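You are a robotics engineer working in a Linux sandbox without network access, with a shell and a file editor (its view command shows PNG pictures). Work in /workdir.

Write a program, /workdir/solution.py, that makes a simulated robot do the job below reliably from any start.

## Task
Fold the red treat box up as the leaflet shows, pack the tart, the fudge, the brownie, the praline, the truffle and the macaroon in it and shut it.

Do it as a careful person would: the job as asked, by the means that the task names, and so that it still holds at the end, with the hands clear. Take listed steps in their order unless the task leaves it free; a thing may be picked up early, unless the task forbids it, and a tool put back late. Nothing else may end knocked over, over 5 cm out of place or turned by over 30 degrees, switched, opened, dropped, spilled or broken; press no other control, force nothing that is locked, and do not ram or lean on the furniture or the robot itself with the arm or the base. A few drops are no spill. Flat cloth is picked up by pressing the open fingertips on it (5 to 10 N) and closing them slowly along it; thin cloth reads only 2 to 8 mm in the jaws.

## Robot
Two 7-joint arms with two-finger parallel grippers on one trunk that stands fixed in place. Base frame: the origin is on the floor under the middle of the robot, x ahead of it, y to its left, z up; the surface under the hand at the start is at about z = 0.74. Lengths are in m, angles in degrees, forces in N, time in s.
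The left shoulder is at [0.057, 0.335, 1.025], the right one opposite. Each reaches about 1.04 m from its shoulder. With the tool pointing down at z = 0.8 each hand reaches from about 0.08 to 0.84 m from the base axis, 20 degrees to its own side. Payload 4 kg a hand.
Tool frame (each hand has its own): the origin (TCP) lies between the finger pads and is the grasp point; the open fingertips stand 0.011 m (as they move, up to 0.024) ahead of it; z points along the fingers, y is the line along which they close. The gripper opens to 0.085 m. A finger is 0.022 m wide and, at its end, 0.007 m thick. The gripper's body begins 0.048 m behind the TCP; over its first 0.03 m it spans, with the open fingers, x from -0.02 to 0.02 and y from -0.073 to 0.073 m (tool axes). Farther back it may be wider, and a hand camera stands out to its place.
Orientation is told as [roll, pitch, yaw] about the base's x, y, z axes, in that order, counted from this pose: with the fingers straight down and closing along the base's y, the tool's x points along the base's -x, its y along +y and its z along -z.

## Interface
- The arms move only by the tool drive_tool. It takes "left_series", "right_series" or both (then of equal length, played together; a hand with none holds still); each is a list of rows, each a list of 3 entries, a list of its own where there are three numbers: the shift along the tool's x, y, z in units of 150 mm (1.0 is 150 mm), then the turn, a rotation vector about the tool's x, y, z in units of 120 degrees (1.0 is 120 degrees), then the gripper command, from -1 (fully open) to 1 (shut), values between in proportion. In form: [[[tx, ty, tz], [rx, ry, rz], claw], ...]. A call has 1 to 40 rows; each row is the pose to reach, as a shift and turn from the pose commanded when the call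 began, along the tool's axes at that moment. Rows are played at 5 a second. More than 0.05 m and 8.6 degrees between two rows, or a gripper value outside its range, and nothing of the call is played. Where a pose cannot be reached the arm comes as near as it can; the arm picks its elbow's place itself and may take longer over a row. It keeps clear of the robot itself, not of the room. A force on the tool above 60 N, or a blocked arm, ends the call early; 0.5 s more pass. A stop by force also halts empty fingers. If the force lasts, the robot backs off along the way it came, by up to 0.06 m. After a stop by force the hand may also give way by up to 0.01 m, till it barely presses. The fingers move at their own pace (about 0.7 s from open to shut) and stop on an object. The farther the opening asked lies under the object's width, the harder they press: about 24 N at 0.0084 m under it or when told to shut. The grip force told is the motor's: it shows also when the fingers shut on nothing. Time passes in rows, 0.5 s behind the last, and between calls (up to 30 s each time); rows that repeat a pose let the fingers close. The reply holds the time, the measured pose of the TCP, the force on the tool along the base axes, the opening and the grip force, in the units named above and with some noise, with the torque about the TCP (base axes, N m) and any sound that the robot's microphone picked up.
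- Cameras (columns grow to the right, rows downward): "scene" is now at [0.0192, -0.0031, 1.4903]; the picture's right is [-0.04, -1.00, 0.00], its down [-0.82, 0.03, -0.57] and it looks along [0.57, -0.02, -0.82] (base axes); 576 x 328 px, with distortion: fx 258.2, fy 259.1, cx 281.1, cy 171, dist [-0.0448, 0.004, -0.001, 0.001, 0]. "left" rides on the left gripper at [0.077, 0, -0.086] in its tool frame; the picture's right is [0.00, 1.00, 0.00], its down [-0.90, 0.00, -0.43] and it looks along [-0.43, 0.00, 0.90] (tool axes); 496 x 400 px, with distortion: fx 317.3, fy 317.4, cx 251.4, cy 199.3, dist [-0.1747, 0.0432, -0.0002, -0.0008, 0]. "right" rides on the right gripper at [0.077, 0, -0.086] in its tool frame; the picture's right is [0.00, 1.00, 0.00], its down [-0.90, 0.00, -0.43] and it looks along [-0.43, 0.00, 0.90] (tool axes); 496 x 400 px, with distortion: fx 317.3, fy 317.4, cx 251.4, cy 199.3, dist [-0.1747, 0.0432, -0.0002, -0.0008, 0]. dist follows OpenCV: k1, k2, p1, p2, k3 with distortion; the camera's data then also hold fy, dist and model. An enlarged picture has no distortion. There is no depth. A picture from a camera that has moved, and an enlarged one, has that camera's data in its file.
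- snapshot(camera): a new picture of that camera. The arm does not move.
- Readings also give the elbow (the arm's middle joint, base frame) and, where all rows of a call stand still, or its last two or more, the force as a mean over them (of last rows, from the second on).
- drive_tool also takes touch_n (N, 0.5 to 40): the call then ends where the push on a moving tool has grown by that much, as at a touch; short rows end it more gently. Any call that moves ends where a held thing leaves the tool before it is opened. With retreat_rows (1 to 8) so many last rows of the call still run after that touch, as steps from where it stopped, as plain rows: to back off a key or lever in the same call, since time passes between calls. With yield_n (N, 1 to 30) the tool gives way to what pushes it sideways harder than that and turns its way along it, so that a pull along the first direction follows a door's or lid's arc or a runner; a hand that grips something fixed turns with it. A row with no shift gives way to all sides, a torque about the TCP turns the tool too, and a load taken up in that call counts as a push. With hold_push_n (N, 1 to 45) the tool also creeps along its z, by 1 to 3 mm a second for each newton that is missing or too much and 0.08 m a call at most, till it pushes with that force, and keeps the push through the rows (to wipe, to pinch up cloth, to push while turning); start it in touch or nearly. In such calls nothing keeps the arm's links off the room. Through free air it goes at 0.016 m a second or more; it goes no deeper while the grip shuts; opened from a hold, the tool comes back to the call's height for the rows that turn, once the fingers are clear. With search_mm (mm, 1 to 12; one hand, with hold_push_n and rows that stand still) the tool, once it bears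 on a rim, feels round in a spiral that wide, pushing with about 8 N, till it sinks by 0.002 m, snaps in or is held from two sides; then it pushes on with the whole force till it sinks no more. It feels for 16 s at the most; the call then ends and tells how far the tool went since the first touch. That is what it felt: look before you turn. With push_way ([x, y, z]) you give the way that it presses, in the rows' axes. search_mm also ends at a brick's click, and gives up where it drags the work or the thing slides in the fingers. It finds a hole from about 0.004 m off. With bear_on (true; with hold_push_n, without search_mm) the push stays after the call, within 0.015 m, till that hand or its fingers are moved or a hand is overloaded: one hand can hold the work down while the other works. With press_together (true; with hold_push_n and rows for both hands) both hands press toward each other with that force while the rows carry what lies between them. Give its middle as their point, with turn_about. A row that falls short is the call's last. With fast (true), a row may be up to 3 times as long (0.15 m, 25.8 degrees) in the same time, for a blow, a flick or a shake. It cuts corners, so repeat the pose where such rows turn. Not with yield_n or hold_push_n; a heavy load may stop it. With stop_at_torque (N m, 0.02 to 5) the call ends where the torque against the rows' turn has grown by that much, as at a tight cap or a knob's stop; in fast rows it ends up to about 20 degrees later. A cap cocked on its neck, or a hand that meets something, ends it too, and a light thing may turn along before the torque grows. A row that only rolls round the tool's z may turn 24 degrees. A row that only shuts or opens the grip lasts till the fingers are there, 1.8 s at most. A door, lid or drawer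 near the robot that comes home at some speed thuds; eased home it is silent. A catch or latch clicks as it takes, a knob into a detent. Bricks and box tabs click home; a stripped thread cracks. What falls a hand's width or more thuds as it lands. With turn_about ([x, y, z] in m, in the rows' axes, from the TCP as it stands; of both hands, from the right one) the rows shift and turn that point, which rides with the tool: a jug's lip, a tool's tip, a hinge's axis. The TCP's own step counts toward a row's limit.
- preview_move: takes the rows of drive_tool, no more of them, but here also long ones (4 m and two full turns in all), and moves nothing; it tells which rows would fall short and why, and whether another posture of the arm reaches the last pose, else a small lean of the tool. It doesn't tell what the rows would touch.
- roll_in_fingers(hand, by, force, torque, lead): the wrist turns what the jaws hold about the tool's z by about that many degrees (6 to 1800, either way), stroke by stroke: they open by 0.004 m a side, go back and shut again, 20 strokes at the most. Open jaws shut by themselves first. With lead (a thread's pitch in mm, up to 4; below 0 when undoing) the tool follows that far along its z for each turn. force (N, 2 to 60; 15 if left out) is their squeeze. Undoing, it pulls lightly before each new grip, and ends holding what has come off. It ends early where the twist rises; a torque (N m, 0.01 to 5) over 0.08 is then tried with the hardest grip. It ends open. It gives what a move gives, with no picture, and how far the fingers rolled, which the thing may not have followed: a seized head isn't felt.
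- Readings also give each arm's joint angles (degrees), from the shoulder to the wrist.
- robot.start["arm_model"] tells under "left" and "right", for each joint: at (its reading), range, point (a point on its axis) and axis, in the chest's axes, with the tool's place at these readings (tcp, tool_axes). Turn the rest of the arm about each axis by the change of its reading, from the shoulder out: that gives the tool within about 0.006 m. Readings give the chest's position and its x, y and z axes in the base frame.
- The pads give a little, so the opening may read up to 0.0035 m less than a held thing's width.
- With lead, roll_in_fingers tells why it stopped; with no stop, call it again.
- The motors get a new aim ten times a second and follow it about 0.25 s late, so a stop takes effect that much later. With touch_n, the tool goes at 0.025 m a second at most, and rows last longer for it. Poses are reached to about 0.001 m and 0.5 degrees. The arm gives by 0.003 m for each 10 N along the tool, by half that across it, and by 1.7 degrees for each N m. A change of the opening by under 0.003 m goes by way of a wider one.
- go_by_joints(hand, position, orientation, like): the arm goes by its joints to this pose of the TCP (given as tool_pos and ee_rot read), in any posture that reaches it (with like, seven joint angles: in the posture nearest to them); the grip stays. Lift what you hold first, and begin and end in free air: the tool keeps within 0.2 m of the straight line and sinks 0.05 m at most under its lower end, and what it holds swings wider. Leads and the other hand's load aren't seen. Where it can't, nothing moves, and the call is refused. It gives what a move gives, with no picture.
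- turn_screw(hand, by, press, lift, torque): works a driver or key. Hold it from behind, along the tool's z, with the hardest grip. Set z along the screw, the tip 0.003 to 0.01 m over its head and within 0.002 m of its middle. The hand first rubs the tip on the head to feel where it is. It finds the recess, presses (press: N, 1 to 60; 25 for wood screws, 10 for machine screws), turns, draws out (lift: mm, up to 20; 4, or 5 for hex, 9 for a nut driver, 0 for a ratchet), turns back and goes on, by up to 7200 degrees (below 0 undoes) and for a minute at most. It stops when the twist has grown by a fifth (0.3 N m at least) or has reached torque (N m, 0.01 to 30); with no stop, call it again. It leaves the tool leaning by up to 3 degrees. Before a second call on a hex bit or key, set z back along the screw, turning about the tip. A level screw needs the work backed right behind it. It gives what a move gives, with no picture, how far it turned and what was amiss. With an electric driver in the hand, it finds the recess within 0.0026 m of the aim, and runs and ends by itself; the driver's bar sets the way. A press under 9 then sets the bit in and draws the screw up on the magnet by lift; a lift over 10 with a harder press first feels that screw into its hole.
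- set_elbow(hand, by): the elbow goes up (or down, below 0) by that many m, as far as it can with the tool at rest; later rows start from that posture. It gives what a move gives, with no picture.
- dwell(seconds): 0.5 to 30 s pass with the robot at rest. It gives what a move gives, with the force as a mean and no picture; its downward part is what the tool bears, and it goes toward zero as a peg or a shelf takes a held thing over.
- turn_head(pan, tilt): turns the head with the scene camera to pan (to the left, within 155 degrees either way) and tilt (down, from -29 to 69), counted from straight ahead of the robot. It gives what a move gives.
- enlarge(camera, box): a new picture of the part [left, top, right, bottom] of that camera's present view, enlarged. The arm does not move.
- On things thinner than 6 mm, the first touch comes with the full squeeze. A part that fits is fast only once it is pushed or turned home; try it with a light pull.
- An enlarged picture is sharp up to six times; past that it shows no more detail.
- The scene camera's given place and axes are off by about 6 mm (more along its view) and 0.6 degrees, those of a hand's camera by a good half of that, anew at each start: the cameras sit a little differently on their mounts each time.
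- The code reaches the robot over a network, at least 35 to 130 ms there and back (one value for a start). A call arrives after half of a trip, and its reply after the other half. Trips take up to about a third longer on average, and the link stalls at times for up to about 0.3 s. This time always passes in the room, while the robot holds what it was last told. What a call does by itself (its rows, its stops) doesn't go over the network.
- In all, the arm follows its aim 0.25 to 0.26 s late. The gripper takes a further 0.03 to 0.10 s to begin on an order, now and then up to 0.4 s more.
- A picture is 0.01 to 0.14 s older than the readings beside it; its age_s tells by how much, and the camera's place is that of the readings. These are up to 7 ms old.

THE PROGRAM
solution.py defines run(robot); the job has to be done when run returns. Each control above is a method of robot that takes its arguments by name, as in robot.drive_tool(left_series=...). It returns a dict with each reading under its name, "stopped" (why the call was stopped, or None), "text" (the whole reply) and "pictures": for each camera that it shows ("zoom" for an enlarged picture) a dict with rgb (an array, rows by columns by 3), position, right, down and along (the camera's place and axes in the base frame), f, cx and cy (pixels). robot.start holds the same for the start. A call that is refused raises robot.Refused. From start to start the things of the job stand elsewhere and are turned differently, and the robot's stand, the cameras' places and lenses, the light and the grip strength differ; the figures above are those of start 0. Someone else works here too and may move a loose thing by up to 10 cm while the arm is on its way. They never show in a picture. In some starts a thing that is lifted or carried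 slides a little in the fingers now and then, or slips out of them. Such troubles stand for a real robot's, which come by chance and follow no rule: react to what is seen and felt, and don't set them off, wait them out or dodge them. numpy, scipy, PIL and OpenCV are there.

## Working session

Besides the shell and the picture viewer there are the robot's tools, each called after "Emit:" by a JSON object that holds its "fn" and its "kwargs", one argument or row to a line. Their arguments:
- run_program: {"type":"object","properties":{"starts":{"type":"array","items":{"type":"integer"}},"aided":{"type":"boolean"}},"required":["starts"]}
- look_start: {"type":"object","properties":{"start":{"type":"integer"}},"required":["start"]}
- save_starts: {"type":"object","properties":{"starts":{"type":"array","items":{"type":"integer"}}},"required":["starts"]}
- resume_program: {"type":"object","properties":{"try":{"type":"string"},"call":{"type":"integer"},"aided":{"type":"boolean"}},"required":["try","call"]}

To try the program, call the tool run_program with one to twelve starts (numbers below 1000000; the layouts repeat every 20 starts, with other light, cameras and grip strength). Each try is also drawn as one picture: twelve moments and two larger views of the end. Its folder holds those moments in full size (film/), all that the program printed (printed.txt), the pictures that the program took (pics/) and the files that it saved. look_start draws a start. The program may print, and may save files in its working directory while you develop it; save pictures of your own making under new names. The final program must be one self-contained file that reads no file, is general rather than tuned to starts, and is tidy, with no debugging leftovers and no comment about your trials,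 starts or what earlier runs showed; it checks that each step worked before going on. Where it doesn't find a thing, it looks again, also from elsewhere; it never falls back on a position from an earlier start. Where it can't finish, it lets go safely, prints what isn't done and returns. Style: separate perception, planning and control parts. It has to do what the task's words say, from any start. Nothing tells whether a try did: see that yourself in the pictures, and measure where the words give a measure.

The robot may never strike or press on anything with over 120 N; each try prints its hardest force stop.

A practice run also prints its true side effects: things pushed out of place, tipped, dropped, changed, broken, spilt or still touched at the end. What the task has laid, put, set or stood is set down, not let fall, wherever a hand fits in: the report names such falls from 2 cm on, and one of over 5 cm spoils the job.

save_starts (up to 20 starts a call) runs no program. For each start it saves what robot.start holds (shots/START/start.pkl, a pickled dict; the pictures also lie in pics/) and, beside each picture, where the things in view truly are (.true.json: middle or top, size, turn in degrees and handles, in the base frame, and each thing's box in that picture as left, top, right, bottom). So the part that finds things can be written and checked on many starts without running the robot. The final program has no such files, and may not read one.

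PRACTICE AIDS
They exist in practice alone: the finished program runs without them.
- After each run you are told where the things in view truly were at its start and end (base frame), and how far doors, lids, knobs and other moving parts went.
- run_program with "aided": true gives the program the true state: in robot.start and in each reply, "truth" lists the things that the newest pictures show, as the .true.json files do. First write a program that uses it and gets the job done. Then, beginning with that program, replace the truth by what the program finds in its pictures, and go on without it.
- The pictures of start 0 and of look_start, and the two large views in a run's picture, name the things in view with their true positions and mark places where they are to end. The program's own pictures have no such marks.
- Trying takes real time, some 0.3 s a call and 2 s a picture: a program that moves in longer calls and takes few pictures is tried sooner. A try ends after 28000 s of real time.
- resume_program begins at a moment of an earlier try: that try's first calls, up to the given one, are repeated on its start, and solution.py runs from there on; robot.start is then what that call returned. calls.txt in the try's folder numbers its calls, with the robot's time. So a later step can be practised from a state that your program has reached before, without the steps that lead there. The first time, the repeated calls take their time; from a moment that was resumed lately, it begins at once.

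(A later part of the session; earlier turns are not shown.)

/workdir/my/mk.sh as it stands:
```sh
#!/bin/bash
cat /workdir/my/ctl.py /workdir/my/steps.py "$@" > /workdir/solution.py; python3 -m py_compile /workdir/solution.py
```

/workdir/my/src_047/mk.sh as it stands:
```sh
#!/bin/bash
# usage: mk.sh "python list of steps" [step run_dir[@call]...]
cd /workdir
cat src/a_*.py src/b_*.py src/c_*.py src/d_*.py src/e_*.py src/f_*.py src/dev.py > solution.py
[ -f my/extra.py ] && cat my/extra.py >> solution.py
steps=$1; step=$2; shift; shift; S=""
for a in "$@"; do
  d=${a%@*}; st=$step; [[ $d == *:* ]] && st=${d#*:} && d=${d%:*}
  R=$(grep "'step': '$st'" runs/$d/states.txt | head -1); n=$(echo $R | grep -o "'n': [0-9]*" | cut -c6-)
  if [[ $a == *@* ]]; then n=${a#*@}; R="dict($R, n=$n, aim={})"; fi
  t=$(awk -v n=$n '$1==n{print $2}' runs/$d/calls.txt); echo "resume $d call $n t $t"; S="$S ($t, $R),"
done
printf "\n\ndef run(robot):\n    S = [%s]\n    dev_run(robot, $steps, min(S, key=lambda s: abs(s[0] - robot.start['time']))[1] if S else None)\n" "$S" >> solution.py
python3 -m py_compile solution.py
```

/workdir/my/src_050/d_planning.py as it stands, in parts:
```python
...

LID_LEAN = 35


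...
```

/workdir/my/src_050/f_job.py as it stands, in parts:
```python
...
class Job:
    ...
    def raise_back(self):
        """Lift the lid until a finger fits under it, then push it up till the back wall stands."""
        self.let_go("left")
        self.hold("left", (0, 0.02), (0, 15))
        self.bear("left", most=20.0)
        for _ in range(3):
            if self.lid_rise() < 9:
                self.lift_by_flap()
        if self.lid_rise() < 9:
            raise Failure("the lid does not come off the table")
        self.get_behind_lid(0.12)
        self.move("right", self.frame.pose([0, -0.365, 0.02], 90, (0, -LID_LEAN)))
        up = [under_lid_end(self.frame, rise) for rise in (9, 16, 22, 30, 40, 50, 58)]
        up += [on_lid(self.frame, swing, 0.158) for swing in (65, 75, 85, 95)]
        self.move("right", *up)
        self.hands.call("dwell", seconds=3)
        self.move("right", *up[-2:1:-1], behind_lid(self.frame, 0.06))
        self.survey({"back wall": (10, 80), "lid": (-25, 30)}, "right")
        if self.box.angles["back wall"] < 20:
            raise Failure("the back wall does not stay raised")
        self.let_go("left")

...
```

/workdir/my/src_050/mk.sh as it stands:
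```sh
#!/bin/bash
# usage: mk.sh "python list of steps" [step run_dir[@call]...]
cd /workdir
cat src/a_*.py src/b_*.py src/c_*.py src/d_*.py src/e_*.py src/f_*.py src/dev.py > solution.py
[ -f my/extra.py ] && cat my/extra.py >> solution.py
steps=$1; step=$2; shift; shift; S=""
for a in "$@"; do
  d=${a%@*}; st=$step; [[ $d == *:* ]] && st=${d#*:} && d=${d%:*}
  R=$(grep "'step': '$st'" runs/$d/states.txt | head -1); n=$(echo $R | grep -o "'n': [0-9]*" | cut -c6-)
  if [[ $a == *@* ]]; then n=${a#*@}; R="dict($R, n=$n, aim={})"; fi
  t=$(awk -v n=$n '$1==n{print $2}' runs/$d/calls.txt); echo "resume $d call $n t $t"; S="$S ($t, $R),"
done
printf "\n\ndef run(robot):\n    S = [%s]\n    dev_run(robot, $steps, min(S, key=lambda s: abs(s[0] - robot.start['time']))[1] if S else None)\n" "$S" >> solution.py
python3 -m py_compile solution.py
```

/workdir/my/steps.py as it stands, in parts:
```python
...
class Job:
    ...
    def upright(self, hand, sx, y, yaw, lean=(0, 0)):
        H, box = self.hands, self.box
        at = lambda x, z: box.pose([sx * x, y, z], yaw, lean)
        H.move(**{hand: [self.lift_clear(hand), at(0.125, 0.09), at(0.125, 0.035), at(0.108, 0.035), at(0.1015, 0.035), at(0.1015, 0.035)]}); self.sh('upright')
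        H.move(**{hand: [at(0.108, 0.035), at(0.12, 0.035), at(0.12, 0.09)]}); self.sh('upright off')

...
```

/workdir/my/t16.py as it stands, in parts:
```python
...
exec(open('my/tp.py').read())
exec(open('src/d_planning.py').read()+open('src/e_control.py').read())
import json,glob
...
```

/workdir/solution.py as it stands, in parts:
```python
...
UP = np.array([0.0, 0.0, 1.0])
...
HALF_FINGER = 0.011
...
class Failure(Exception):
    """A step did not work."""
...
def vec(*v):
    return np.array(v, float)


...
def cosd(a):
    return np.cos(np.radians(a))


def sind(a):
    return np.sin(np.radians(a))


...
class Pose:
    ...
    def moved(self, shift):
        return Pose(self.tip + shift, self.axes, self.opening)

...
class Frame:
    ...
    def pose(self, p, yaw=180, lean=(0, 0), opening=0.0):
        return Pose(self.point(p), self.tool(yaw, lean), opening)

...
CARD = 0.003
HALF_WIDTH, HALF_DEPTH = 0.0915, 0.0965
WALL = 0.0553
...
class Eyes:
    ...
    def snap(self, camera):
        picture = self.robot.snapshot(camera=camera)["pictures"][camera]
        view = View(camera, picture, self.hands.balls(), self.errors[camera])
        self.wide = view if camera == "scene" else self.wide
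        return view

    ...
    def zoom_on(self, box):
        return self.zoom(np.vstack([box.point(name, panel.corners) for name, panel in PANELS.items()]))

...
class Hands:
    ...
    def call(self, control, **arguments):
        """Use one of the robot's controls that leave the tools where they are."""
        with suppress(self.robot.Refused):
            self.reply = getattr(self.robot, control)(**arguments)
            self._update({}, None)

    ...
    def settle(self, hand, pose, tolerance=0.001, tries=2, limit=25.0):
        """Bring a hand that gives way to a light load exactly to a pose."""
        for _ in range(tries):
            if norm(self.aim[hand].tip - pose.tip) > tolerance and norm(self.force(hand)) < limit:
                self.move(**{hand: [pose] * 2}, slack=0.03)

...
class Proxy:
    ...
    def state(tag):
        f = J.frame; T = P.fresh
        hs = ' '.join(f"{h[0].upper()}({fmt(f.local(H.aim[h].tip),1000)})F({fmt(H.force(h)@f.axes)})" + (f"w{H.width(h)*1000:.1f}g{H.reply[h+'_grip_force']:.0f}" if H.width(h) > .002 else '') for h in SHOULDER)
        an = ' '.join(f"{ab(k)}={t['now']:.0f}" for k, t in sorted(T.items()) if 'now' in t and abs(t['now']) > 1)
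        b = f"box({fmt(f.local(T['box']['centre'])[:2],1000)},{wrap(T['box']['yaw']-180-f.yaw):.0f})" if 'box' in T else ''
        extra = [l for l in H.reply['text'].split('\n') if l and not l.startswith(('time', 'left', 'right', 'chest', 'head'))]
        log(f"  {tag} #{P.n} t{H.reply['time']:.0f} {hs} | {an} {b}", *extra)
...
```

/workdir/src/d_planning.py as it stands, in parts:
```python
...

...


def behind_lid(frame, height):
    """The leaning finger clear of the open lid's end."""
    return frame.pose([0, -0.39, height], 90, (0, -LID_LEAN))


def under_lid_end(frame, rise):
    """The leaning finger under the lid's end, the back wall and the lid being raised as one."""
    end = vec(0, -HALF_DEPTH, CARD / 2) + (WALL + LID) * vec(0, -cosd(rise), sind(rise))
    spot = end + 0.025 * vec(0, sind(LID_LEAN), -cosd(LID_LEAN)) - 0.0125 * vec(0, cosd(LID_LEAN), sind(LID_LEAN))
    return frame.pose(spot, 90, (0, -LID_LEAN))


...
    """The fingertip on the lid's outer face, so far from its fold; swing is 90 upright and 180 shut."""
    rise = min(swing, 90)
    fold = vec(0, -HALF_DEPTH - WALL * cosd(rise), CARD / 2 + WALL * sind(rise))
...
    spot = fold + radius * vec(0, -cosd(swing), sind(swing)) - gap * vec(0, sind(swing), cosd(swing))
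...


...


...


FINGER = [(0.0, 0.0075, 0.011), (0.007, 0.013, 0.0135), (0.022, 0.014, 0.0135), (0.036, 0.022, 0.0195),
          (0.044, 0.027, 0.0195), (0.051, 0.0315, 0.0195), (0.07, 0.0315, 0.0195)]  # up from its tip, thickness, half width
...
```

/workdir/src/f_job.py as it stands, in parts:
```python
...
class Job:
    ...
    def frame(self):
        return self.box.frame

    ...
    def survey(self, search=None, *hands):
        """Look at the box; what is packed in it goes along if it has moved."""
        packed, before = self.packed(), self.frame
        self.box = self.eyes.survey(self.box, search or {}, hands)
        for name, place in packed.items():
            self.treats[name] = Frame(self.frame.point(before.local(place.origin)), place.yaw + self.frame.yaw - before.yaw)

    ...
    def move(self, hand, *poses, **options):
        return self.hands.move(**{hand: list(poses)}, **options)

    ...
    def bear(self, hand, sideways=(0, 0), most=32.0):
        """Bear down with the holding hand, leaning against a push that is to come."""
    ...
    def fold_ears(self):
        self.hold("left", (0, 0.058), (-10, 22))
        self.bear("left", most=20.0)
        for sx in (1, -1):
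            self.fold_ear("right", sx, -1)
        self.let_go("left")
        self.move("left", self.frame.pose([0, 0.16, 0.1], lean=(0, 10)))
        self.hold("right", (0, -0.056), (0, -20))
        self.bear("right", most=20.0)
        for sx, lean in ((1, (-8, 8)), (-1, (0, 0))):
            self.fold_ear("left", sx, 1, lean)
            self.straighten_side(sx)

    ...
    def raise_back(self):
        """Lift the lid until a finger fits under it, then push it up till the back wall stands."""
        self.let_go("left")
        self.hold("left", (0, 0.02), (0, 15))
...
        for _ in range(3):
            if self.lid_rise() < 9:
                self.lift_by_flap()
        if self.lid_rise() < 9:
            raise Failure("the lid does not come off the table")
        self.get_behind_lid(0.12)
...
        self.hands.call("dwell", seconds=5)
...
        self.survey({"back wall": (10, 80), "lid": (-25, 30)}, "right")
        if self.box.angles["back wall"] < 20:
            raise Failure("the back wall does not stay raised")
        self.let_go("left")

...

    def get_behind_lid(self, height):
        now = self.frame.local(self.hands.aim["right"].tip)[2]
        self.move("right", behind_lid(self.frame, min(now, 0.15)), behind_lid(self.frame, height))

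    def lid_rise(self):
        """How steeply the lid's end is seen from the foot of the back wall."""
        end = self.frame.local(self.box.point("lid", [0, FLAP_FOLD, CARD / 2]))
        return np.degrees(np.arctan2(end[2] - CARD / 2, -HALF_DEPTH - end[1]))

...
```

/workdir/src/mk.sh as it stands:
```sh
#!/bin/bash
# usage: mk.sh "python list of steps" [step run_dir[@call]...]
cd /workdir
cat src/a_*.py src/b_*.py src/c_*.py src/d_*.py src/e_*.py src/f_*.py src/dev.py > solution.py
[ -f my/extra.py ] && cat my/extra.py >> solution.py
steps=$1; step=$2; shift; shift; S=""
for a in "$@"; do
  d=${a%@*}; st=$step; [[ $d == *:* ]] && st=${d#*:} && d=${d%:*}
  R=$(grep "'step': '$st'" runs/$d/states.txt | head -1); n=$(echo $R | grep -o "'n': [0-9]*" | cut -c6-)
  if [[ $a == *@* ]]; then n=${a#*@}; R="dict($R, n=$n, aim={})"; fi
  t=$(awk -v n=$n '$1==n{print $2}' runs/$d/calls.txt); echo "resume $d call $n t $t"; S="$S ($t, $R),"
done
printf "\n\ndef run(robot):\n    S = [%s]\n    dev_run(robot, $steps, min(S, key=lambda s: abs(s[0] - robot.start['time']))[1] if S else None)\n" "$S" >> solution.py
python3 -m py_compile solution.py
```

View /workdir/runs/052_start8/film.png

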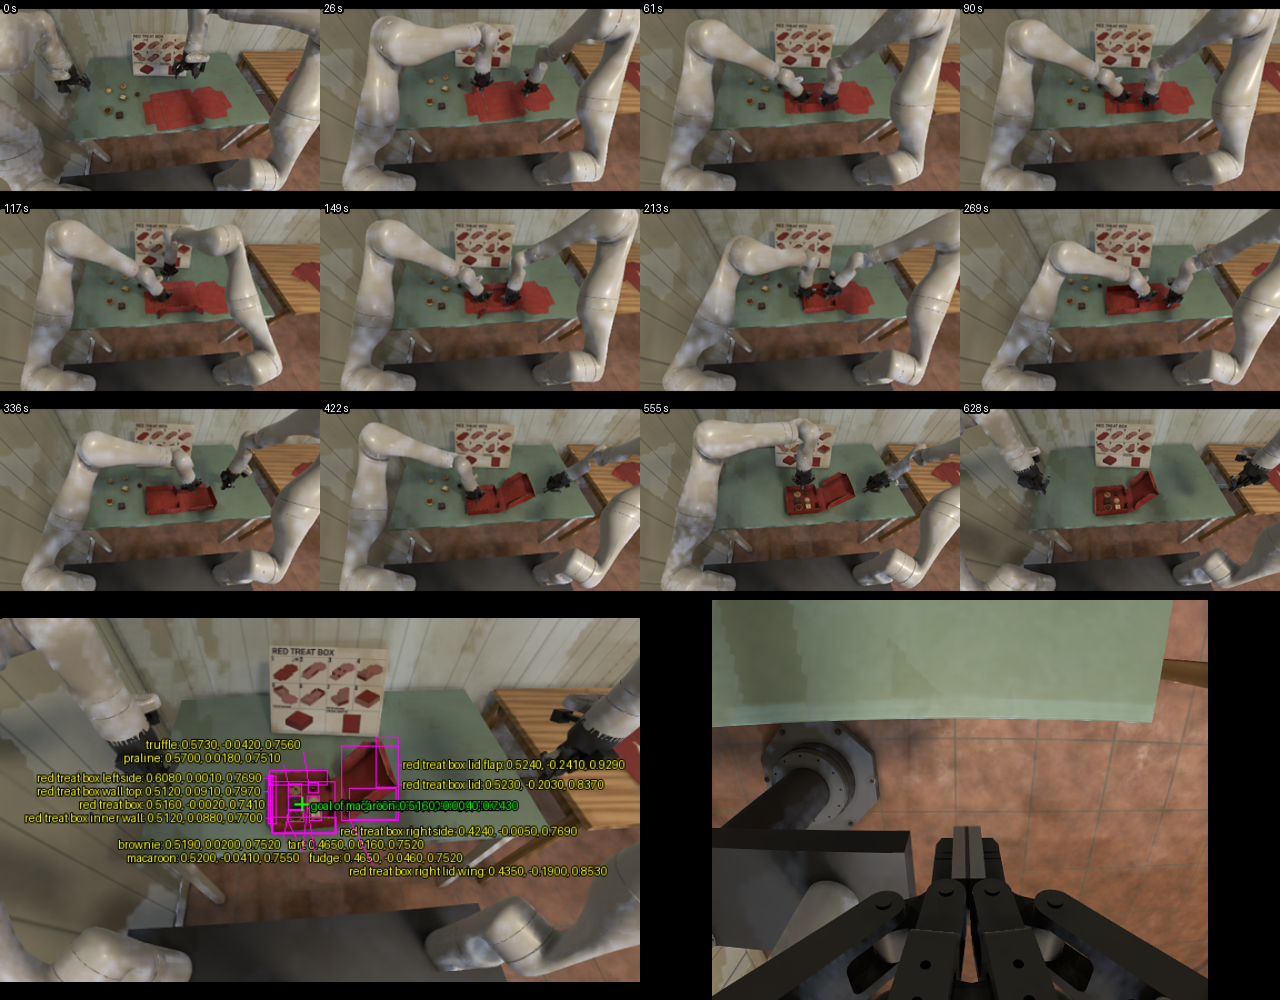

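```bash
cd /workdir
python3 - <<'E'
def sub(f,a,b):
    s=open(f).read(); assert s.count(a)==1,(f,a,s.count(a)); open(f,'w').write(s.replace(a,b))
f='src/d_planning.py'
s=open(f).read()
a=s.index('def on_lid('); b=s.index('FINGER = [')
s=s[:a]+'''def on_lid(frame, swing, radius, lean=LID_LEAN):
    """The fingertip on the lid's outer face, so far from its fold; swing is 90 upright and 180 shut."""
    rise = min(swing, 90)
    fold = vec(0, -HALF_DEPTH - WALL * cosd(rise), CARD / 2 + WALL * sind(rise))
    gap = CARD / 2 + HALF_FINGER * abs(sind(swing + lean))
    spot = fold + radius * vec(0, -cosd(swing), sind(swing)) - gap * vec(0, sind(swing), cosd(swing))
    return frame.pose(spot, 90, (0, -lean))


def down_behind_lid(frame):
    """The finger's way up with the lid's end, and down behind the lid to the foot of the back wall."""
    way = [under_lid_end(frame, rise) for rise in (22, 30, 38, 48, 58)]
    way += [on_lid(frame, *stage) for stage in ((65, 0.158), (72, 0.12, WALL_LEAN), (72, 0.05, WALL_LEAN))]
    return way + [frame.pose([0, -0.154, 0.045], 90, (0, -WALL_LEAN))]


def against_back_wall(frame):
    """The finger's way that turns the back wall upright."""
    return [frame.pose([0, y, z], 90, (0, -WALL_LEAN)) for y, z in ((-0.154, 0.02), (-0.135, 0.025), (-0.118, 0.033), (-0.104, 0.037))]


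'''+s[b:]
s=s.replace('LID_LEAN = 35\n','LID_LEAN, WALL_LEAN = 35, 45\n')
open(f,'w').write(s)
f='src/f_job.py'
s=open(f).read()
a=s.index('        self.move("right", self.frame.pose([0, -0.365, 0.02], 90, (0, -LID_LEAN)))'); b=s.index('        self.survey({"back wall": (10, 80)')
s=s[:a]+'''        self.move("right", self.frame.pose([0, -0.365, 0.02], 90, (0, -LID_LEAN)), *[under_lid_end(self.frame, rise) for rise in (9, 16)])
        self.push_back_wall()
        self.hands.call("dwell", seconds=5)
        self.move("right", *against_back_wall(self.frame)[-2::-1], behind_lid(self.frame, 0.06))
'''+s[b:]
open(f,'w').write(s)
sub(f,'''        self.bear("left", most=20.0)
        for _ in range(3):
            if self.lid_rise()''','''        self.bear("left", (0, -2), most=25.0)
        for _ in range(3):
            if self.lid_rise()''')
sub(f,'''    def get_behind_lid(self''','''    def push_back_wall(self):
        """Push on the wall itself: a push on the lid may bend the lid's fold instead."""
        against = against_back_wall(self.frame)
        self.move("right", *down_behind_lid(self.frame), *against)
        self.hands.settle("right", against[-1], limit=12.0)

    def get_behind_lid(self''')
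sub(f,'''        self.move("right", *[under_lid_end(frame, rise) for rise in (22, 30, 38, 48, 58)], *towards_fold(frame, near),
                  *[on_lid(frame, swing, near) for swing in (100, 112)])
''','''        self.push_back_wall()
        self.move("right", *[on_lid(frame, *stage) for stage in ((92, 0.005), (102, near), (112, near))])
''')
E
cat > my/extra.py <<'E'


def linger(J):
    for _ in range(1): J.hands.call("dwell", seconds=10)


def split(J):
    def push_back_wall():
        way = down_behind_lid(J.frame) + against_back_wall(J.frame)
        J.move("right", *way[:5])
        for p in way[5:]: J.move("right", p); J.eyes.snap("right"); J.eyes.zoom_on(J.box); J.state('   see')
        J.hands.settle("right", way[-1], limit=12.0)
    J.push_back_wall = push_back_wall
E
src/mk.sh "[split, 'shut_lid', linger]" shut_lid 050_start4 050_start8; python3 my/chk.py /workdir/solution.py
```

```text
resume 050_start4 call 312 t 488.7
resume 050_start8 call 347 t 554.6
```

Emit:
{"fn": "resume_program", "kwargs": {
  "try": "050_start8",
  "call": 347,
  "aided": true
}}

```text
start 8: the program ran to its end; ended at 612 s after 46 calls; force stops 0; side effects: none; picture: runs/053_start8/film.png
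truly, at the start (base frame, m): red treat box middle [0.524, -0.184, 0.741], turned -174.0 degrees; tart middle [0.533, 0.26, 0.749], turned -105.0 degrees; red treat box inside top [0.525, -0.186, 0.743], turned -174.0 degrees; fudge middle [0.635, 0.168, 0.749], turned -112.0 degrees; brownie middle [0.495, 0.184, 0.749], turned -86.0 degrees; praline middle [0.745, 0.172, 0.748], turned -171.0 degrees; truffle middle [0.654, 0.067, 0.753], turned -13.0 degrees; macaroon middle [0.711, 0.276, 0.752], turned 21.0 degrees; red treat box right side middle [0.406, -0.197, 0.741], turned to 0.0 degrees (shut 90.0, open 0.0); red treat box back wall middle [0.538, -0.308, 0.741], turned to -0.0 degrees (shut 90.0, open 0.0); red treat box front wall middle [0.511, -0.06, 0.741], turned to -0.0 degrees (shut 90.0, open 0.0); red treat box left side middle [0.643, -0.171, 0.741], turned to 0.0 degrees (shut 90.0, open 0.0); red treat box right back ear middle [0.42, -0.319, 0.741], turned to 0.0 degrees (shut 90.0, open 0.0); red treat box right front ear middle [0.393, -0.075, 0.741], turned to -0.0 degrees (shut 90.0, open 0.0); red treat box wall top middle [0.508, -0.03, 0.741], turned to -0.0 degrees (shut 90.0, open 0.0); red treat box left back ear middle [0.656, -0.293, 0.741], turned to 0.0 degrees (shut 90.0, open 0.0)
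truly, at the end (base frame, m): red treat box middle [0.515, -0.07, 0.741], turned -178.0 degrees; tart middle [0.464, -0.048, 0.752], turned -113.0 degrees; red treat box inside top [0.515, -0.072, 0.743], turned -178.0 degrees; fudge middle [0.465, -0.109, 0.752], turned -179.0 degrees; brownie middle [0.518, -0.045, 0.752], turned -88.0 degrees; praline middle [0.569, -0.047, 0.751], turned -170.0 degrees; truffle middle [0.572, -0.106, 0.756], turned -11.0 degrees; macaroon middle [0.519, -0.106, 0.755], turned 24.0 degrees; red treat box wall top middle [0.512, 0.023, 0.797], turned to 81.6 degrees (shut 90.0, open 0.0); red treat box right front ear middle [0.45, 0.021, 0.769], turned to 89.6 degrees (shut 90.0, open 0.0); red treat box front wall middle [0.512, 0.026, 0.769], turned to 89.5 degrees (shut 90.0, open 0.0); red treat box lid flap middle [0.512, 0.015, 0.777], turned to 88.4 degrees (shut 90.0, open 0.0); red treat box inner wall middle [0.512, 0.019, 0.77], turned to 97.5 degrees (shut 90.0, open 0.0); red treat box left front ear middle [0.574, 0.025, 0.769], turned to 89.6 degrees (shut 90.0, open 0.0); red treat box right lid wing middle [0.428, -0.076, 0.777], turned to 90.8 degrees (shut 90.0, open 0.0); red treat box right side middle [0.423, -0.073, 0.769], turned to 89.5 degrees (shut 90.0, open 0.0)
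truly, parts that move: red treat box right side turns from 90 (shut) to 0 (open) degrees: 0 at the start, 0 to 89.5 on the way, 89.5 at the end; red treat box back wall turns from 90 (shut) to 0 (open) degrees: -0 at the start, -0 to 90.5 on the way, 87.6 at the end; red treat box front wall turns from 90 (shut) to 0 (open) degrees: -0 at the start, -0 to 90 on the way, 89.5 at the end; red treat box left side turns from 90 (shut) to 0 (open) degrees: 0 at the start, 0 to 88.7 on the way, 88.7 at the end; red treat box right back ear turns from 90 (shut) to 0 (open) degrees: 0 at the start, 0 to 90 on the way, 89.5 at the end; red treat box right front ear turns from 90 (shut) to 0 (open) degrees: -0 at the start, -0 to 89.6 on the way, 89.6 at the end; red treat box wall top turns from 90 (shut) to 0 (open) degrees: -0 at the start, -0 to 81.6 on the way, 81.6 at the end; red treat box left back ear turns from 90 (shut) to 0 (open) degrees: 0 at the start, 0 to 90.1 on the way, 89.5 at the end
```

```bash
cd /workdir; grep -v "^  push_back_wall" runs/053_start8/log.txt | cut -c1-150
```

```text
STEP split #348 t555 at 517,-74,740 1.6 J 26,53,-36,60,29,76,-58 -42,53,-14,78,-19,71,-47
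STEP shut_lid #348 t555 at 517,-74,740 1.6 J 26,53,-36,60,29,76,-58 -42,53,-14,78,-19,71,-47
SV1 #349 moved(0,-0,0.1) err(-2,0,0.4) bw=21? fbe=82 ffe=90 fs=89 fwg=88? flap=76 fw=90 iw=97 lid=21? nbe=82? nfe=93? ns=88 nwg=91? wt=81 ag 0.88/299 
  swing_lid_in #350 t558 L(1,105,40)F(1,0,0) R(-7,-390,64)F(1,0,0) | ffe=90 fs=89 flap=76 fw=90 iw=98 lid=19 ns=89 wt=82 box(-2,0,0)
  get_behind_lid #351 t559 L(1,105,40)F(-1,0,-0) R(1,-390,60)F(0,0,0) | ffe=90 fs=89 flap=76 fw=90 iw=98 lid=19 ns=89 wt=82 box(-2,0,0)
     see #355 t562 L(1,105,40)F(0,-0,0) R(-1,-199,189)F(-1,1,0) | ffe=90 fwg=89 flap=76 fw=90 iw=98 lid=41 nwg=91 wt=82 box(-2,0,0)
     see #358 t563 L(1,105,40)F(1,0,-1) R(-1,-162,165)F(2,-0,-0) | ffe=90 fwg=89 flap=76 fw=90 iw=98 lid=38 nwg=91 wt=82 box(-2,0,0)
     see #361 t564 L(1,105,40)F(0,0,-1) R(2,-140,97)F(-0,-1,-0) | bw=50 ffe=90 fwg=89 fw=90 iw=98 lid=40 nwg=91 wt=82 box(-2,1,0)
     see #364 t566 L(1,105,40)F(-0,2,0) R(-1,-154,45)F(-0,-2,-1) | bw=40 fbe=85 ffe=90 fw=90 iw=98 lid=26 nbe=85 wt=82 box(-2,1,0)
     see #367 t566 L(1,105,40)F(-0,1,0) R(1,-153,19)F(-1,-0,-0) | bw=36 fbe=84 ffe=90 fw=90 iw=98 lid=27 nbe=84 wt=82 box(-2,1,0)
     see #370 t567 L(1,106,40)F(-0,2,-0) R(-1,-136,26)F(0,-2,-0) | bw=46 fbe=86 ffe=90 fw=90 iw=98 lid=22 nbe=86 wt=82 box(-2,1,0)
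     see #373 t568 L(1,107,40)F(-0,3,2) R(0,-119,34)F(-0,-2,-0) | bw=69 fbe=88 ffe=90 fw=90 iw=98 lid=20 nbe=88 wt=82 box(-2,2,0)
     see #376 t569 L(1,107,40)F(0,2,0) R(-0,-103,37)F(0,-4,-0) | bw=90 fbe=90 ffe=90 fw=90 iw=98 lid=23 nbe=90 wt=82 box(-3,2,-1)
  settle #377 t570 L(1,106,40)F(-1,3,0) R(0,-103,38)F(-1,-3,-1) | bw=90 fbe=90 ffe=90 fw=90 iw=98 lid=23 nbe=90 wt=82 box(-2,2,0)
  settle #378 t571 L(1,106,40)F(-0,2,0) R(0,-103,38)F(1,-3,1) | bw=90 fbe=90 ffe=90 fw=90 iw=98 lid=23 nbe=90 wt=82 box(-2,2,0)
  swing_lid_in #379 t572 L(1,105,40)F(-0,1,0) R(0,-89,95)F(-1,-1,-0) | bw=85 fbe=89 ffe=90 fwg=89 fw=90 iw=98 lid=32 wt=82 box(-2,0,0)
  swing_lid_in #380 t575 L(1,106,40)F(-0,3,0) R(-1,-52,79)F(-0,-3,3) | bw=90 fbe=90 ffe=90 flap=76 fw=90 iw=98 lid=65 wt=82 box(-2,2,0)
  swing_lid_in #381 t577 L(-2,85,67)F(-0,1,-1) R(-1,-52,81)F(-1,-2,6) | bw=90 fbe=90 ffe=90 flap=98 fw=90 iw=98 lid=61 wt=82 box(-2,2,0)
  swing_lid_in #382 t578 L(-2,85,67)F(0,2,-1) R(1,-49,74)F(-1,-4,11) | bw=90 fbe=90 ffe=90 flap=118 fw=90 iw=98 lid=73 wt=82 box(-2,3,0)
  swing_lid_in #383 t580 L(0,161,80)F(-0,0,0) R(1,-48,70)F(-0,-3,4) | bw=90 fbe=90 flap=96 fw=90 iw=98 lid=79 nbe=90 wt=82 box(-2,3,0)
  swing_lid_in #384 t581 L(1,161,80)F(-1,1,-1) R(0,-47,64)F(1,-2,4) | bw=90 fbe=90 flap=91 fw=90 iw=98 lid=89 nbe=90 wt=82 box(-2,3,0)
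  shut_lid #385 t583 L(1,161,80)F(-0,1,1) R(0,-46,62)F(-1,-3,12) | bw=90 fbe=90 flap=89 fw=90 iw=98 lid=92 nbe=90 wt=82 box(-2,3,0)
  shut_lid #386 t592 L(1,161,80)F(1,0,-0) R(1,-46,62)F(1,-2,11) | bw=90 fbe=90 flap=89 fw=90 iw=98 lid=92 nbe=90 wt=82 box(-2,4,0)
  press #387 t593 L(1,161,80)F(-0,0,-0) R(1,-45,65)F(0,0,0) | bw=88 fbe=90 flap=88 fw=90 iw=98 lid=91 nbe=90 wt=82 box(-2,4,0)
  let_go #388 t594 L(1,161,80)F(-0,-0,-1) R(3,-45,90)F(1,-0,-0) | bw=88 fbe=90 flap=88 fw=90 iw=98 lid=91 nbe=90 wt=82 box(-2,4,0)
  shut_lid #389 t598 L(-105,366,269)F(0,-1,1) R(-172,-472,271)F(0,1,-0) | ffe=90 flap=88 fw=90 iw=98 lid=91 ns=90 nwg=91 wt=82 box(-2,4,0)
  shut_lid #390 t601 L(-105,366,269)F(-0,0,-1) R(-172,-472,271)F(-0,1,-0) | ffe=90 flap=88 fw=90 iw=98 lid=91 ns=90 nwg=91 wt=82 box(-2,4,0)
SV2 #391 moved(-0,3,-0.0) err(-2,2,0.4) bw=89? fbe=90? ffe=90 fs=89? fwg=91? flap=90 fw=89 iw=97 lid=90 nbe=90? nfe=93/90 ns=89 nwg=90 wt=81 ag 0.93/1
NOTE red beyond 0.0
STEP linger #392 t601 at 517,-72,740 1.6 J -46,16,-67,101,15,73,-24 -62,12,-31,97,7,73,29
  linger #393 t612 L(-104,363,269)F(-0,-0,1) R(-172,-474,271)F(1,-0,1) | ffe=90 flap=88 fw=90 iw=98 nfe=90 ns=90 nwg=91 wt=82 box(-2,2,0)
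STEP END #393 t612 at 517,-72,740 1.6 J -46,16,-67,101,15,73,-24 -62,12,-31,97,7,73,29
DONE t612 at 517,-72,740 1.6
```

```bash
cd /workdir; cat > my/extra.py <<'E'


def linger(J):
    for _ in range(1): J.hands.call("dwell", seconds=10)


def spoil(J):
    old = J.swing_lid_in; n = [0]
    def swing():
        n[0] += 1
        if n[0] > 1: return old()
        mv = J.move
        def move(hand, *poses, **k):
            if hand == 'right' and len(poses) == 4 and k.get('slack') == .025:
                J.move = mv
                mv('right', on_lid(J.frame, 172, .05), slack=.025); J.hands.call('dwell', seconds=8)
                mv('right', on_lid(J.frame, 172, .05).moved(UP * .04), slack=.03)
                raise Failure('spoiled')
            return mv(hand, *poses, **k)
        J.move = move
        old()
    J.swing_lid_in = swing
E
src/mk.sh "[spoil, 'shut_lid', linger]" shut_lid 050_start4 050_start8; python3 my/chk.py /workdir/solution.py
```

```text
resume 050_start4 call 312 t 488.7
resume 050_start8 call 347 t 554.6
```

Emit:
{"fn": "resume_program", "kwargs": {
  "try": "050_start4",
  "call": 312,
  "aided": true
}}

```text
start 4: the program ran to its end; ended at 591 s after 44 calls; force stops 0; side effects: none; picture: runs/054_start4/film.png
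truly, at the start (base frame, m): red treat box middle [0.539, -0.223, 0.741], turned 157.0 degrees; tart middle [0.503, 0.116, 0.749], turned 174.0 degrees; red treat box inside top [0.538, -0.225, 0.743], turned 157.0 degrees; fudge middle [0.469, 0.205, 0.749], turned -11.0 degrees; brownie middle [0.612, 0.124, 0.749], turned 81.0 degrees; praline middle [0.691, 0.165, 0.748], turned 125.0 degrees; truffle middle [0.542, 0.362, 0.753], turned -44.0 degrees; macaroon middle [0.714, 0.051, 0.752], turned -96.0 degrees; red treat box right side middle [0.429, -0.176, 0.741], turned to 0.0 degrees (shut 90.0, open 0.0); red treat box front wall middle [0.588, -0.109, 0.741], turned to -0.0 degrees (shut 90.0, open 0.0); red treat box right front ear middle [0.478, -0.064, 0.741], turned to -0.0 degrees (shut 90.0, open 0.0); red treat box wall top middle [0.6, -0.081, 0.741], turned to -0.0 degrees (shut 90.0, open 0.0); red treat box back wall middle [0.489, -0.337, 0.741], turned to -0.0 degrees (shut 90.0, open 0.0); red treat box left side middle [0.648, -0.271, 0.741], turned to -0.0 degrees (shut 90.0, open 0.0); red treat box inner wall middle [0.612, -0.053, 0.741], turned to -0.0 degrees (shut 90.0, open 0.0); red treat box right back ear middle [0.381, -0.289, 0.741], turned to 0.0 degrees (shut 90.0, open 0.0)
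truly, at the end (base frame, m): red treat box middle [0.537, -0.059, 0.741], turned 179.0 degrees; tart middle [0.486, -0.029, 0.752], turned 173.0 degrees; red treat box inside top [0.537, -0.061, 0.743], turned 179.0 degrees; fudge middle [0.487, -0.089, 0.752], turned -1.0 degrees; brownie middle [0.542, -0.032, 0.752], turned 89.0 degrees; praline middle [0.593, 0.001, 0.751], turned 127.0 degrees; truffle middle [0.594, -0.038, 0.756], turned -42.0 degrees; macaroon middle [0.537, -0.088, 0.755], turned -97.0 degrees; red treat box wall top middle [0.54, 0.034, 0.797], turned to 81.9 degrees (shut 90.0, open 0.0); red treat box front wall middle [0.54, 0.038, 0.769], turned to 89.5 degrees (shut 90.0, open 0.0); red treat box inner wall middle [0.539, 0.031, 0.77], turned to 97.2 degrees (shut 90.0, open 0.0); red treat box lid flap middle [0.539, 0.027, 0.767], turned to 88.2 degrees (shut 90.0, open 0.0); red treat box right side middle [0.446, -0.057, 0.769], turned to 89.6 degrees (shut 90.0, open 0.0); red treat box right lid wing middle [0.45, -0.059, 0.771], turned to 89.7 degrees (shut 90.0, open 0.0); red treat box lid middle [0.537, -0.064, 0.793], turned to 92.1 degrees (shut 90.0, open 0.0)
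truly, parts that move: red treat box right side turns from 90 (shut) to 0 (open) degrees: 0 at the start, 0 to 89.7 on the way, 89.6 at the end; red treat box front wall turns from 90 (shut) to 0 (open) degrees: -0 at the start, -0 to 90.5 on the way, 89.5 at the end; red treat box right front ear turns from 90 (shut) to 0 (open) degrees: -0 at the start, -0 to -0 on the way, -0 at the end; red treat box wall top turns from 90 (shut) to 0 (open) degrees: -0 at the start, -0 to 81.9 on the way, 81.9 at the end; red treat box back wall turns from 90 (shut) to 0 (open) degrees: -0 at the start, -0 to 90.5 on the way, 89.9 at the end; red treat box left side turns from 90 (shut) to 0 (open) degrees: -0 at the start, -0 to 89.3 on the way, 89.3 at the end; red treat box inner wall turns from 90 (shut) to 0 (open) degrees: -0 at the start, -0 to 98.2 on the way, 97.2 at the end; red treat box right back ear turns from 90 (shut) to 0 (open) degrees: 0 at the start, 0 to 90.1 on the way, 89.6 at the end
```

```bash
cd /workdir; cut -c1-150 runs/054_start4/log.txt
```

```text
STEP spoil #313 t489 at 537,-63,740 -1.5 J 24,54,-38,58,30,77,-56 -39,52,-9,81,-24,69,-46
STEP shut_lid #313 t489 at 537,-63,740 -1.5 J 24,54,-38,58,30,77,-56 -39,52,-9,81,-24,69,-46
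SV1 #314 moved(0,0,0.0) err(0,1,-0.5) bw=30? fbe=84? ffe=90 fs=90 fwg=91? flap=79 fw=91 iw=98 lid=1? nbe=86 nfe=92? ns=90 nwg=90? wt=82 ag 0.90/299 pi
  swing_lid_in #315 t492 L(1,106,39)F(-0,1,0) R(-1,-391,62)F(0,-0,1) | ffe=90 fs=89 flap=78 fw=90 iw=98 ns=90 wt=81 box(0,1,-0)
  get_behind_lid #316 t493 L(1,106,39)F(0,1,-0) R(0,-390,61)F(-0,-0,0) | ffe=90 fs=89 flap=78 fw=90 iw=98 ns=90 wt=81 box(0,1,-0)
  push_back_wall #317 t497 L(1,107,39)F(1,2,0) R(-1,-104,36)F(1,-2,-2) | bw=88 fbe=90 ffe=90 fw=90 iw=98 nbe=90 wt=81 box(0,3,1)
  settle #318 t498 L(1,107,39)F(1,3,-0) R(1,-104,37)F(0,-3,-2) | bw=89 fbe=90 ffe=90 fw=90 iw=98 nbe=90 wt=81 box(1,3,1)
  settle #319 t499 L(1,106,39)F(-0,2,0) R(-1,-104,37)F(-0,-2,-1) | bw=88 fbe=90 ffe=90 fw=90 iw=98 nbe=90 wt=81 box(0,3,1)
  swing_lid_in #320 t501 L(1,110,36)F(-0,6,-4) R(2,-80,123)F(-0,-5,2) | bw=90 fbe=90 ffe=90 fw=90 iw=98 lid=12 nbe=90 wt=81 box(1,-5,1)
  swing_lid_in #321 t504 L(1,106,39)F(-0,1,-0) R(-0,-48,81)F(1,0,2) | bw=90 fbe=90 ffe=90 flap=78 fw=90 iw=97 lid=65 wt=82 box(-1,2,-0)
  swing_lid_in #322 t506 L(-2,85,65)F(0,-0,-1) R(-1,-49,82)F(-1,-2,5) | bw=90 fbe=90 ffe=90 flap=100 fw=90 iw=97 lid=63 wt=82 box(-1,2,-0)
  swing_lid_in #323 t507 L(-2,86,65)F(-0,2,-2) R(1,-48,74)F(-1,-3,12) | bw=90 fbe=90 ffe=90 flap=116 fw=90 iw=97 lid=74 wt=82 box(-1,2,-0)
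  swing_lid_in #324 t509 L(1,159,82)F(0,-0,-1) R(1,-48,69)F(1,-1,3) | bw=90 fbe=90 flap=96 fw=90 iw=97 lid=82 nbe=90 wt=82 box(-1,2,-0)
  swing_lid_in #325 t509 L(2,159,81)F(-1,0,-1) R(-1,-48,69)F(1,0,0) | bw=90 fbe=90 flap=96 fw=90 iw=97 lid=82 nbe=90 wt=82 box(-1,2,-0)
  swing_lid_in #326 t518 L(2,159,81)F(0,-0,-0) R(-0,-48,69)F(0,0,1) | bw=90 fbe=90 flap=96 fw=90 iw=97 lid=82 nbe=90 wt=82 box(-1,2,-0)
  swing_lid_in #327 t519 L(2,159,81)F(-0,1,-1) R(-1,-49,112)F(0,-1,0) | bw=80 fwg=91 flap=84 fw=90 iw=97 lid=57 nwg=90 wt=82 box(-1,2,-0)
FAIL try Failure('spoiled') swing_lid_in:1651 <- swing:1820 <- shut_lid:1657 J -20,54,-54,93,25,43,-33 -6,39,-14,99,-38,46,-68
  withdraw #328 t521 L(2,176,269)F(-1,0,-0) R(-1,-49,111)F(-0,1,0) | bw=80 fbe=89 fwg=91 flap=84 lid=57 nbe=89 ns=90 nwg=90 box(-1,2,-0)
  withdraw #329 t523 L(-147,351,272)F(1,0,-1) R(-1,-49,111)F(-0,-0,-0) | bw=80 fbe=89 fwg=91 flap=84 lid=57 nbe=89 ns=90 nwg=90 box(-1,2,-0)
  withdraw #330 t524 L(-147,351,272)F(-1,-0,-1) R(-0,-72,270)F(0,0,0) | bw=51 fbe=87 fs=89 fwg=91 flap=84 lid=50 nbe=87 nwg=90 box(-1,2,-0)
  withdraw #331 t528 L(-147,351,272)F(0,0,0) R(-165,-489,272)F(0,0,-0) | ffe=90 fw=90 iw=97 lid=50 ns=90 nwg=90 wt=82 box(-1,2,-0)
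  look_from #332 t530 L(80,159,276)F(0,1,0)w85.3g0 R(-165,-489,273)F(0,1,0) | ffe=90 fs=89 fwg=91 flap=84 fw=90 iw=97 lid=50 wt=82 box(-1,2,-0)
SV2 #335 moved(-1,1,-0.2) err(0,1,-0.3) bw=52? fbe=87? ffe=90 fs=90 fwg=92 flap=87/84 fw=91 iw=98 lid=49 nbe=86? nfe=92? ns=91? nwg=90 wt=82 ag 0.88/3
SV3 #336 moved(1,0,-0.1) err(-1,1,-0.2) bw=51? fbe=87? ffe=90 fs=89 fwg=92 flap=87/84 fw=91 iw=98 lid=50 nbe=86? nfe=92? ns=90? nwg=90 wt=82 ag 0.90/2
  swing_lid_in #337 t537 L(-1,106,41)F(0,-0,-1) R(-162,-491,273)F(0,-1,1) | bw=51 fbe=87 fs=89 fw=90 iw=97 nbe=87 ns=90 wt=82 box(-1,1,-0)
  get_behind_lid #338 t541 L(-1,106,41)F(0,-0,-0) R(1,-391,55)F(-0,1,-0) | bw=51 fbe=87 fs=89 fw=90 iw=97 nbe=87 ns=90 wt=82 box(-1,1,-0)
  push_back_wall #339 t545 L(-1,107,41)F(0,2,0) R(1,-106,39)F(0,-2,-1) | bw=88 fbe=89 flap=84 fw=90 iw=97 lid=48 nbe=90 wt=82 box(0,2,1)
  settle #340 t546 L(-1,107,41)F(1,2,-0) R(-1,-104,37)F(1,-2,0) | bw=90 fbe=90 flap=84 fw=90 iw=97 lid=48 nbe=90 wt=82 box(-1,2,-0)
  settle #341 t547 L(-1,106,41)F(0,2,-1) R(-1,-104,36)F(-1,-2,0) | bw=90 fbe=90 flap=84 fw=90 iw=97 lid=49 nbe=90 wt=82 box(-1,2,-0)
  swing_lid_in #342 t549 L(-1,106,41)F(-0,0,-0) R(1,-93,82)F(0,-0,0) | bw=74 fbe=88 fwg=91 fw=90 iw=97 lid=55 nbe=89 wt=82 box(0,1,-0)
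  swing_lid_in #343 t552 L(-1,106,41)F(-1,1,0) R(0,-53,79)F(0,-1,1) | bw=89 fbe=90 flap=84 fw=90 iw=97 lid=67 nbe=90 wt=82 box(0,2,1)
  swing_lid_in #344 t554 L(1,86,66)F(0,1,-1) R(0,-54,80)F(-1,-2,3) | bw=88 fbe=90 flap=100 fw=90 iw=97 lid=66 nbe=90 wt=82 box(0,2,1)
  swing_lid_in #345 t556 L(0,86,66)F(1,3,-3) R(1,-49,74)F(-1,-4,10) | bw=90 fbe=90 flap=116 fw=90 iw=97 lid=74 nbe=90 wt=82 box(0,2,1)
  swing_lid_in #346 t557 L(-2,159,81)F(-0,1,-1) R(0,-47,69)F(1,-1,4) | bw=90 fbe=90 flap=96 fw=90 iw=97 lid=80 nbe=90 wt=82 box(0,2,1)
  swing_lid_in #347 t558 L(-1,159,80)F(1,0,-1) R(-1,-45,64)F(0,-1,4) | bw=90 fbe=90 flap=91 fw=90 iw=97 lid=89 nbe=90 wt=82 box(0,3,1)
  shut_lid #348 t561 L(-1,159,80)F(-0,-1,-1) R(-1,-45,62)F(-2,-2,10) | bw=90 fbe=90 flap=89 fw=90 iw=97 lid=92 nbe=90 wt=82 box(0,3,1)
  shut_lid #349 t569 L(-1,159,80)F(-1,0,0) R(-1,-45,62)F(-2,-3,9) | bw=90 fbe=90 flap=89 fw=90 iw=97 lid=92 nbe=90 wt=82 box(0,3,1)
  press #350 t570 L(-1,159,80)F(-1,1,0) R(-0,-46,62)F(-1,1,1) | bw=90 fbe=90 flap=88 fw=90 iw=97 lid=92 nbe=90 wt=82 box(0,3,1)
  let_go #351 t572 L(-1,159,80)F(-0,0,-1) R(1,-46,89)F(1,-0,-0) | bw=90 fbe=90 flap=88 fw=90 iw=97 lid=92 nbe=90 wt=82 box(0,3,1)
  shut_lid #352 t576 L(-144,345,270)F(-0,-0,-0) R(-158,-494,270)F(1,-0,0) | flap=88 fw=90 iw=97 lid=92 ns=90 nwg=90 wt=82 box(0,3,1)
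  shut_lid #353 t579 L(-144,345,270)F(-0,-0,1) R(-159,-494,270)F(-0,-1,0) | flap=88 fw=90 iw=97 lid=92 ns=90 nwg=90 wt=82 box(0,3,1)
SV4 #354 moved(1,2,0.5) err(-1,1,0.3) bw=90? fbe=90? ffe=90? fs=90? fwg=90? flap=90 fw=91 iw=98 lid=89/92 nbe=90? nfe=92? ns=90 nwg=90 wt=82 ag 0.93/1
NOTE red beyond 0.0
STEP linger #355 t579 at 537,-60,740 -1.3 J -51,21,-77,100,21,76,-30 -59,12,-28,96,6,73,30
  linger #356 t591 L(-142,344,270)F(-0,0,-1) R(-163,-495,270)F(-1,-0,1) | flap=88 fw=90 iw=97 lid=92 ns=90 nwg=90 wt=82 box(-1,1,0)
STEP END #356 t591 at 537,-60,740 -1.3 J -51,21,-77,100,21,76,-30 -59,12,-28,96,6,73,30
DONE t591 at 537,-60,740 -1.3
```

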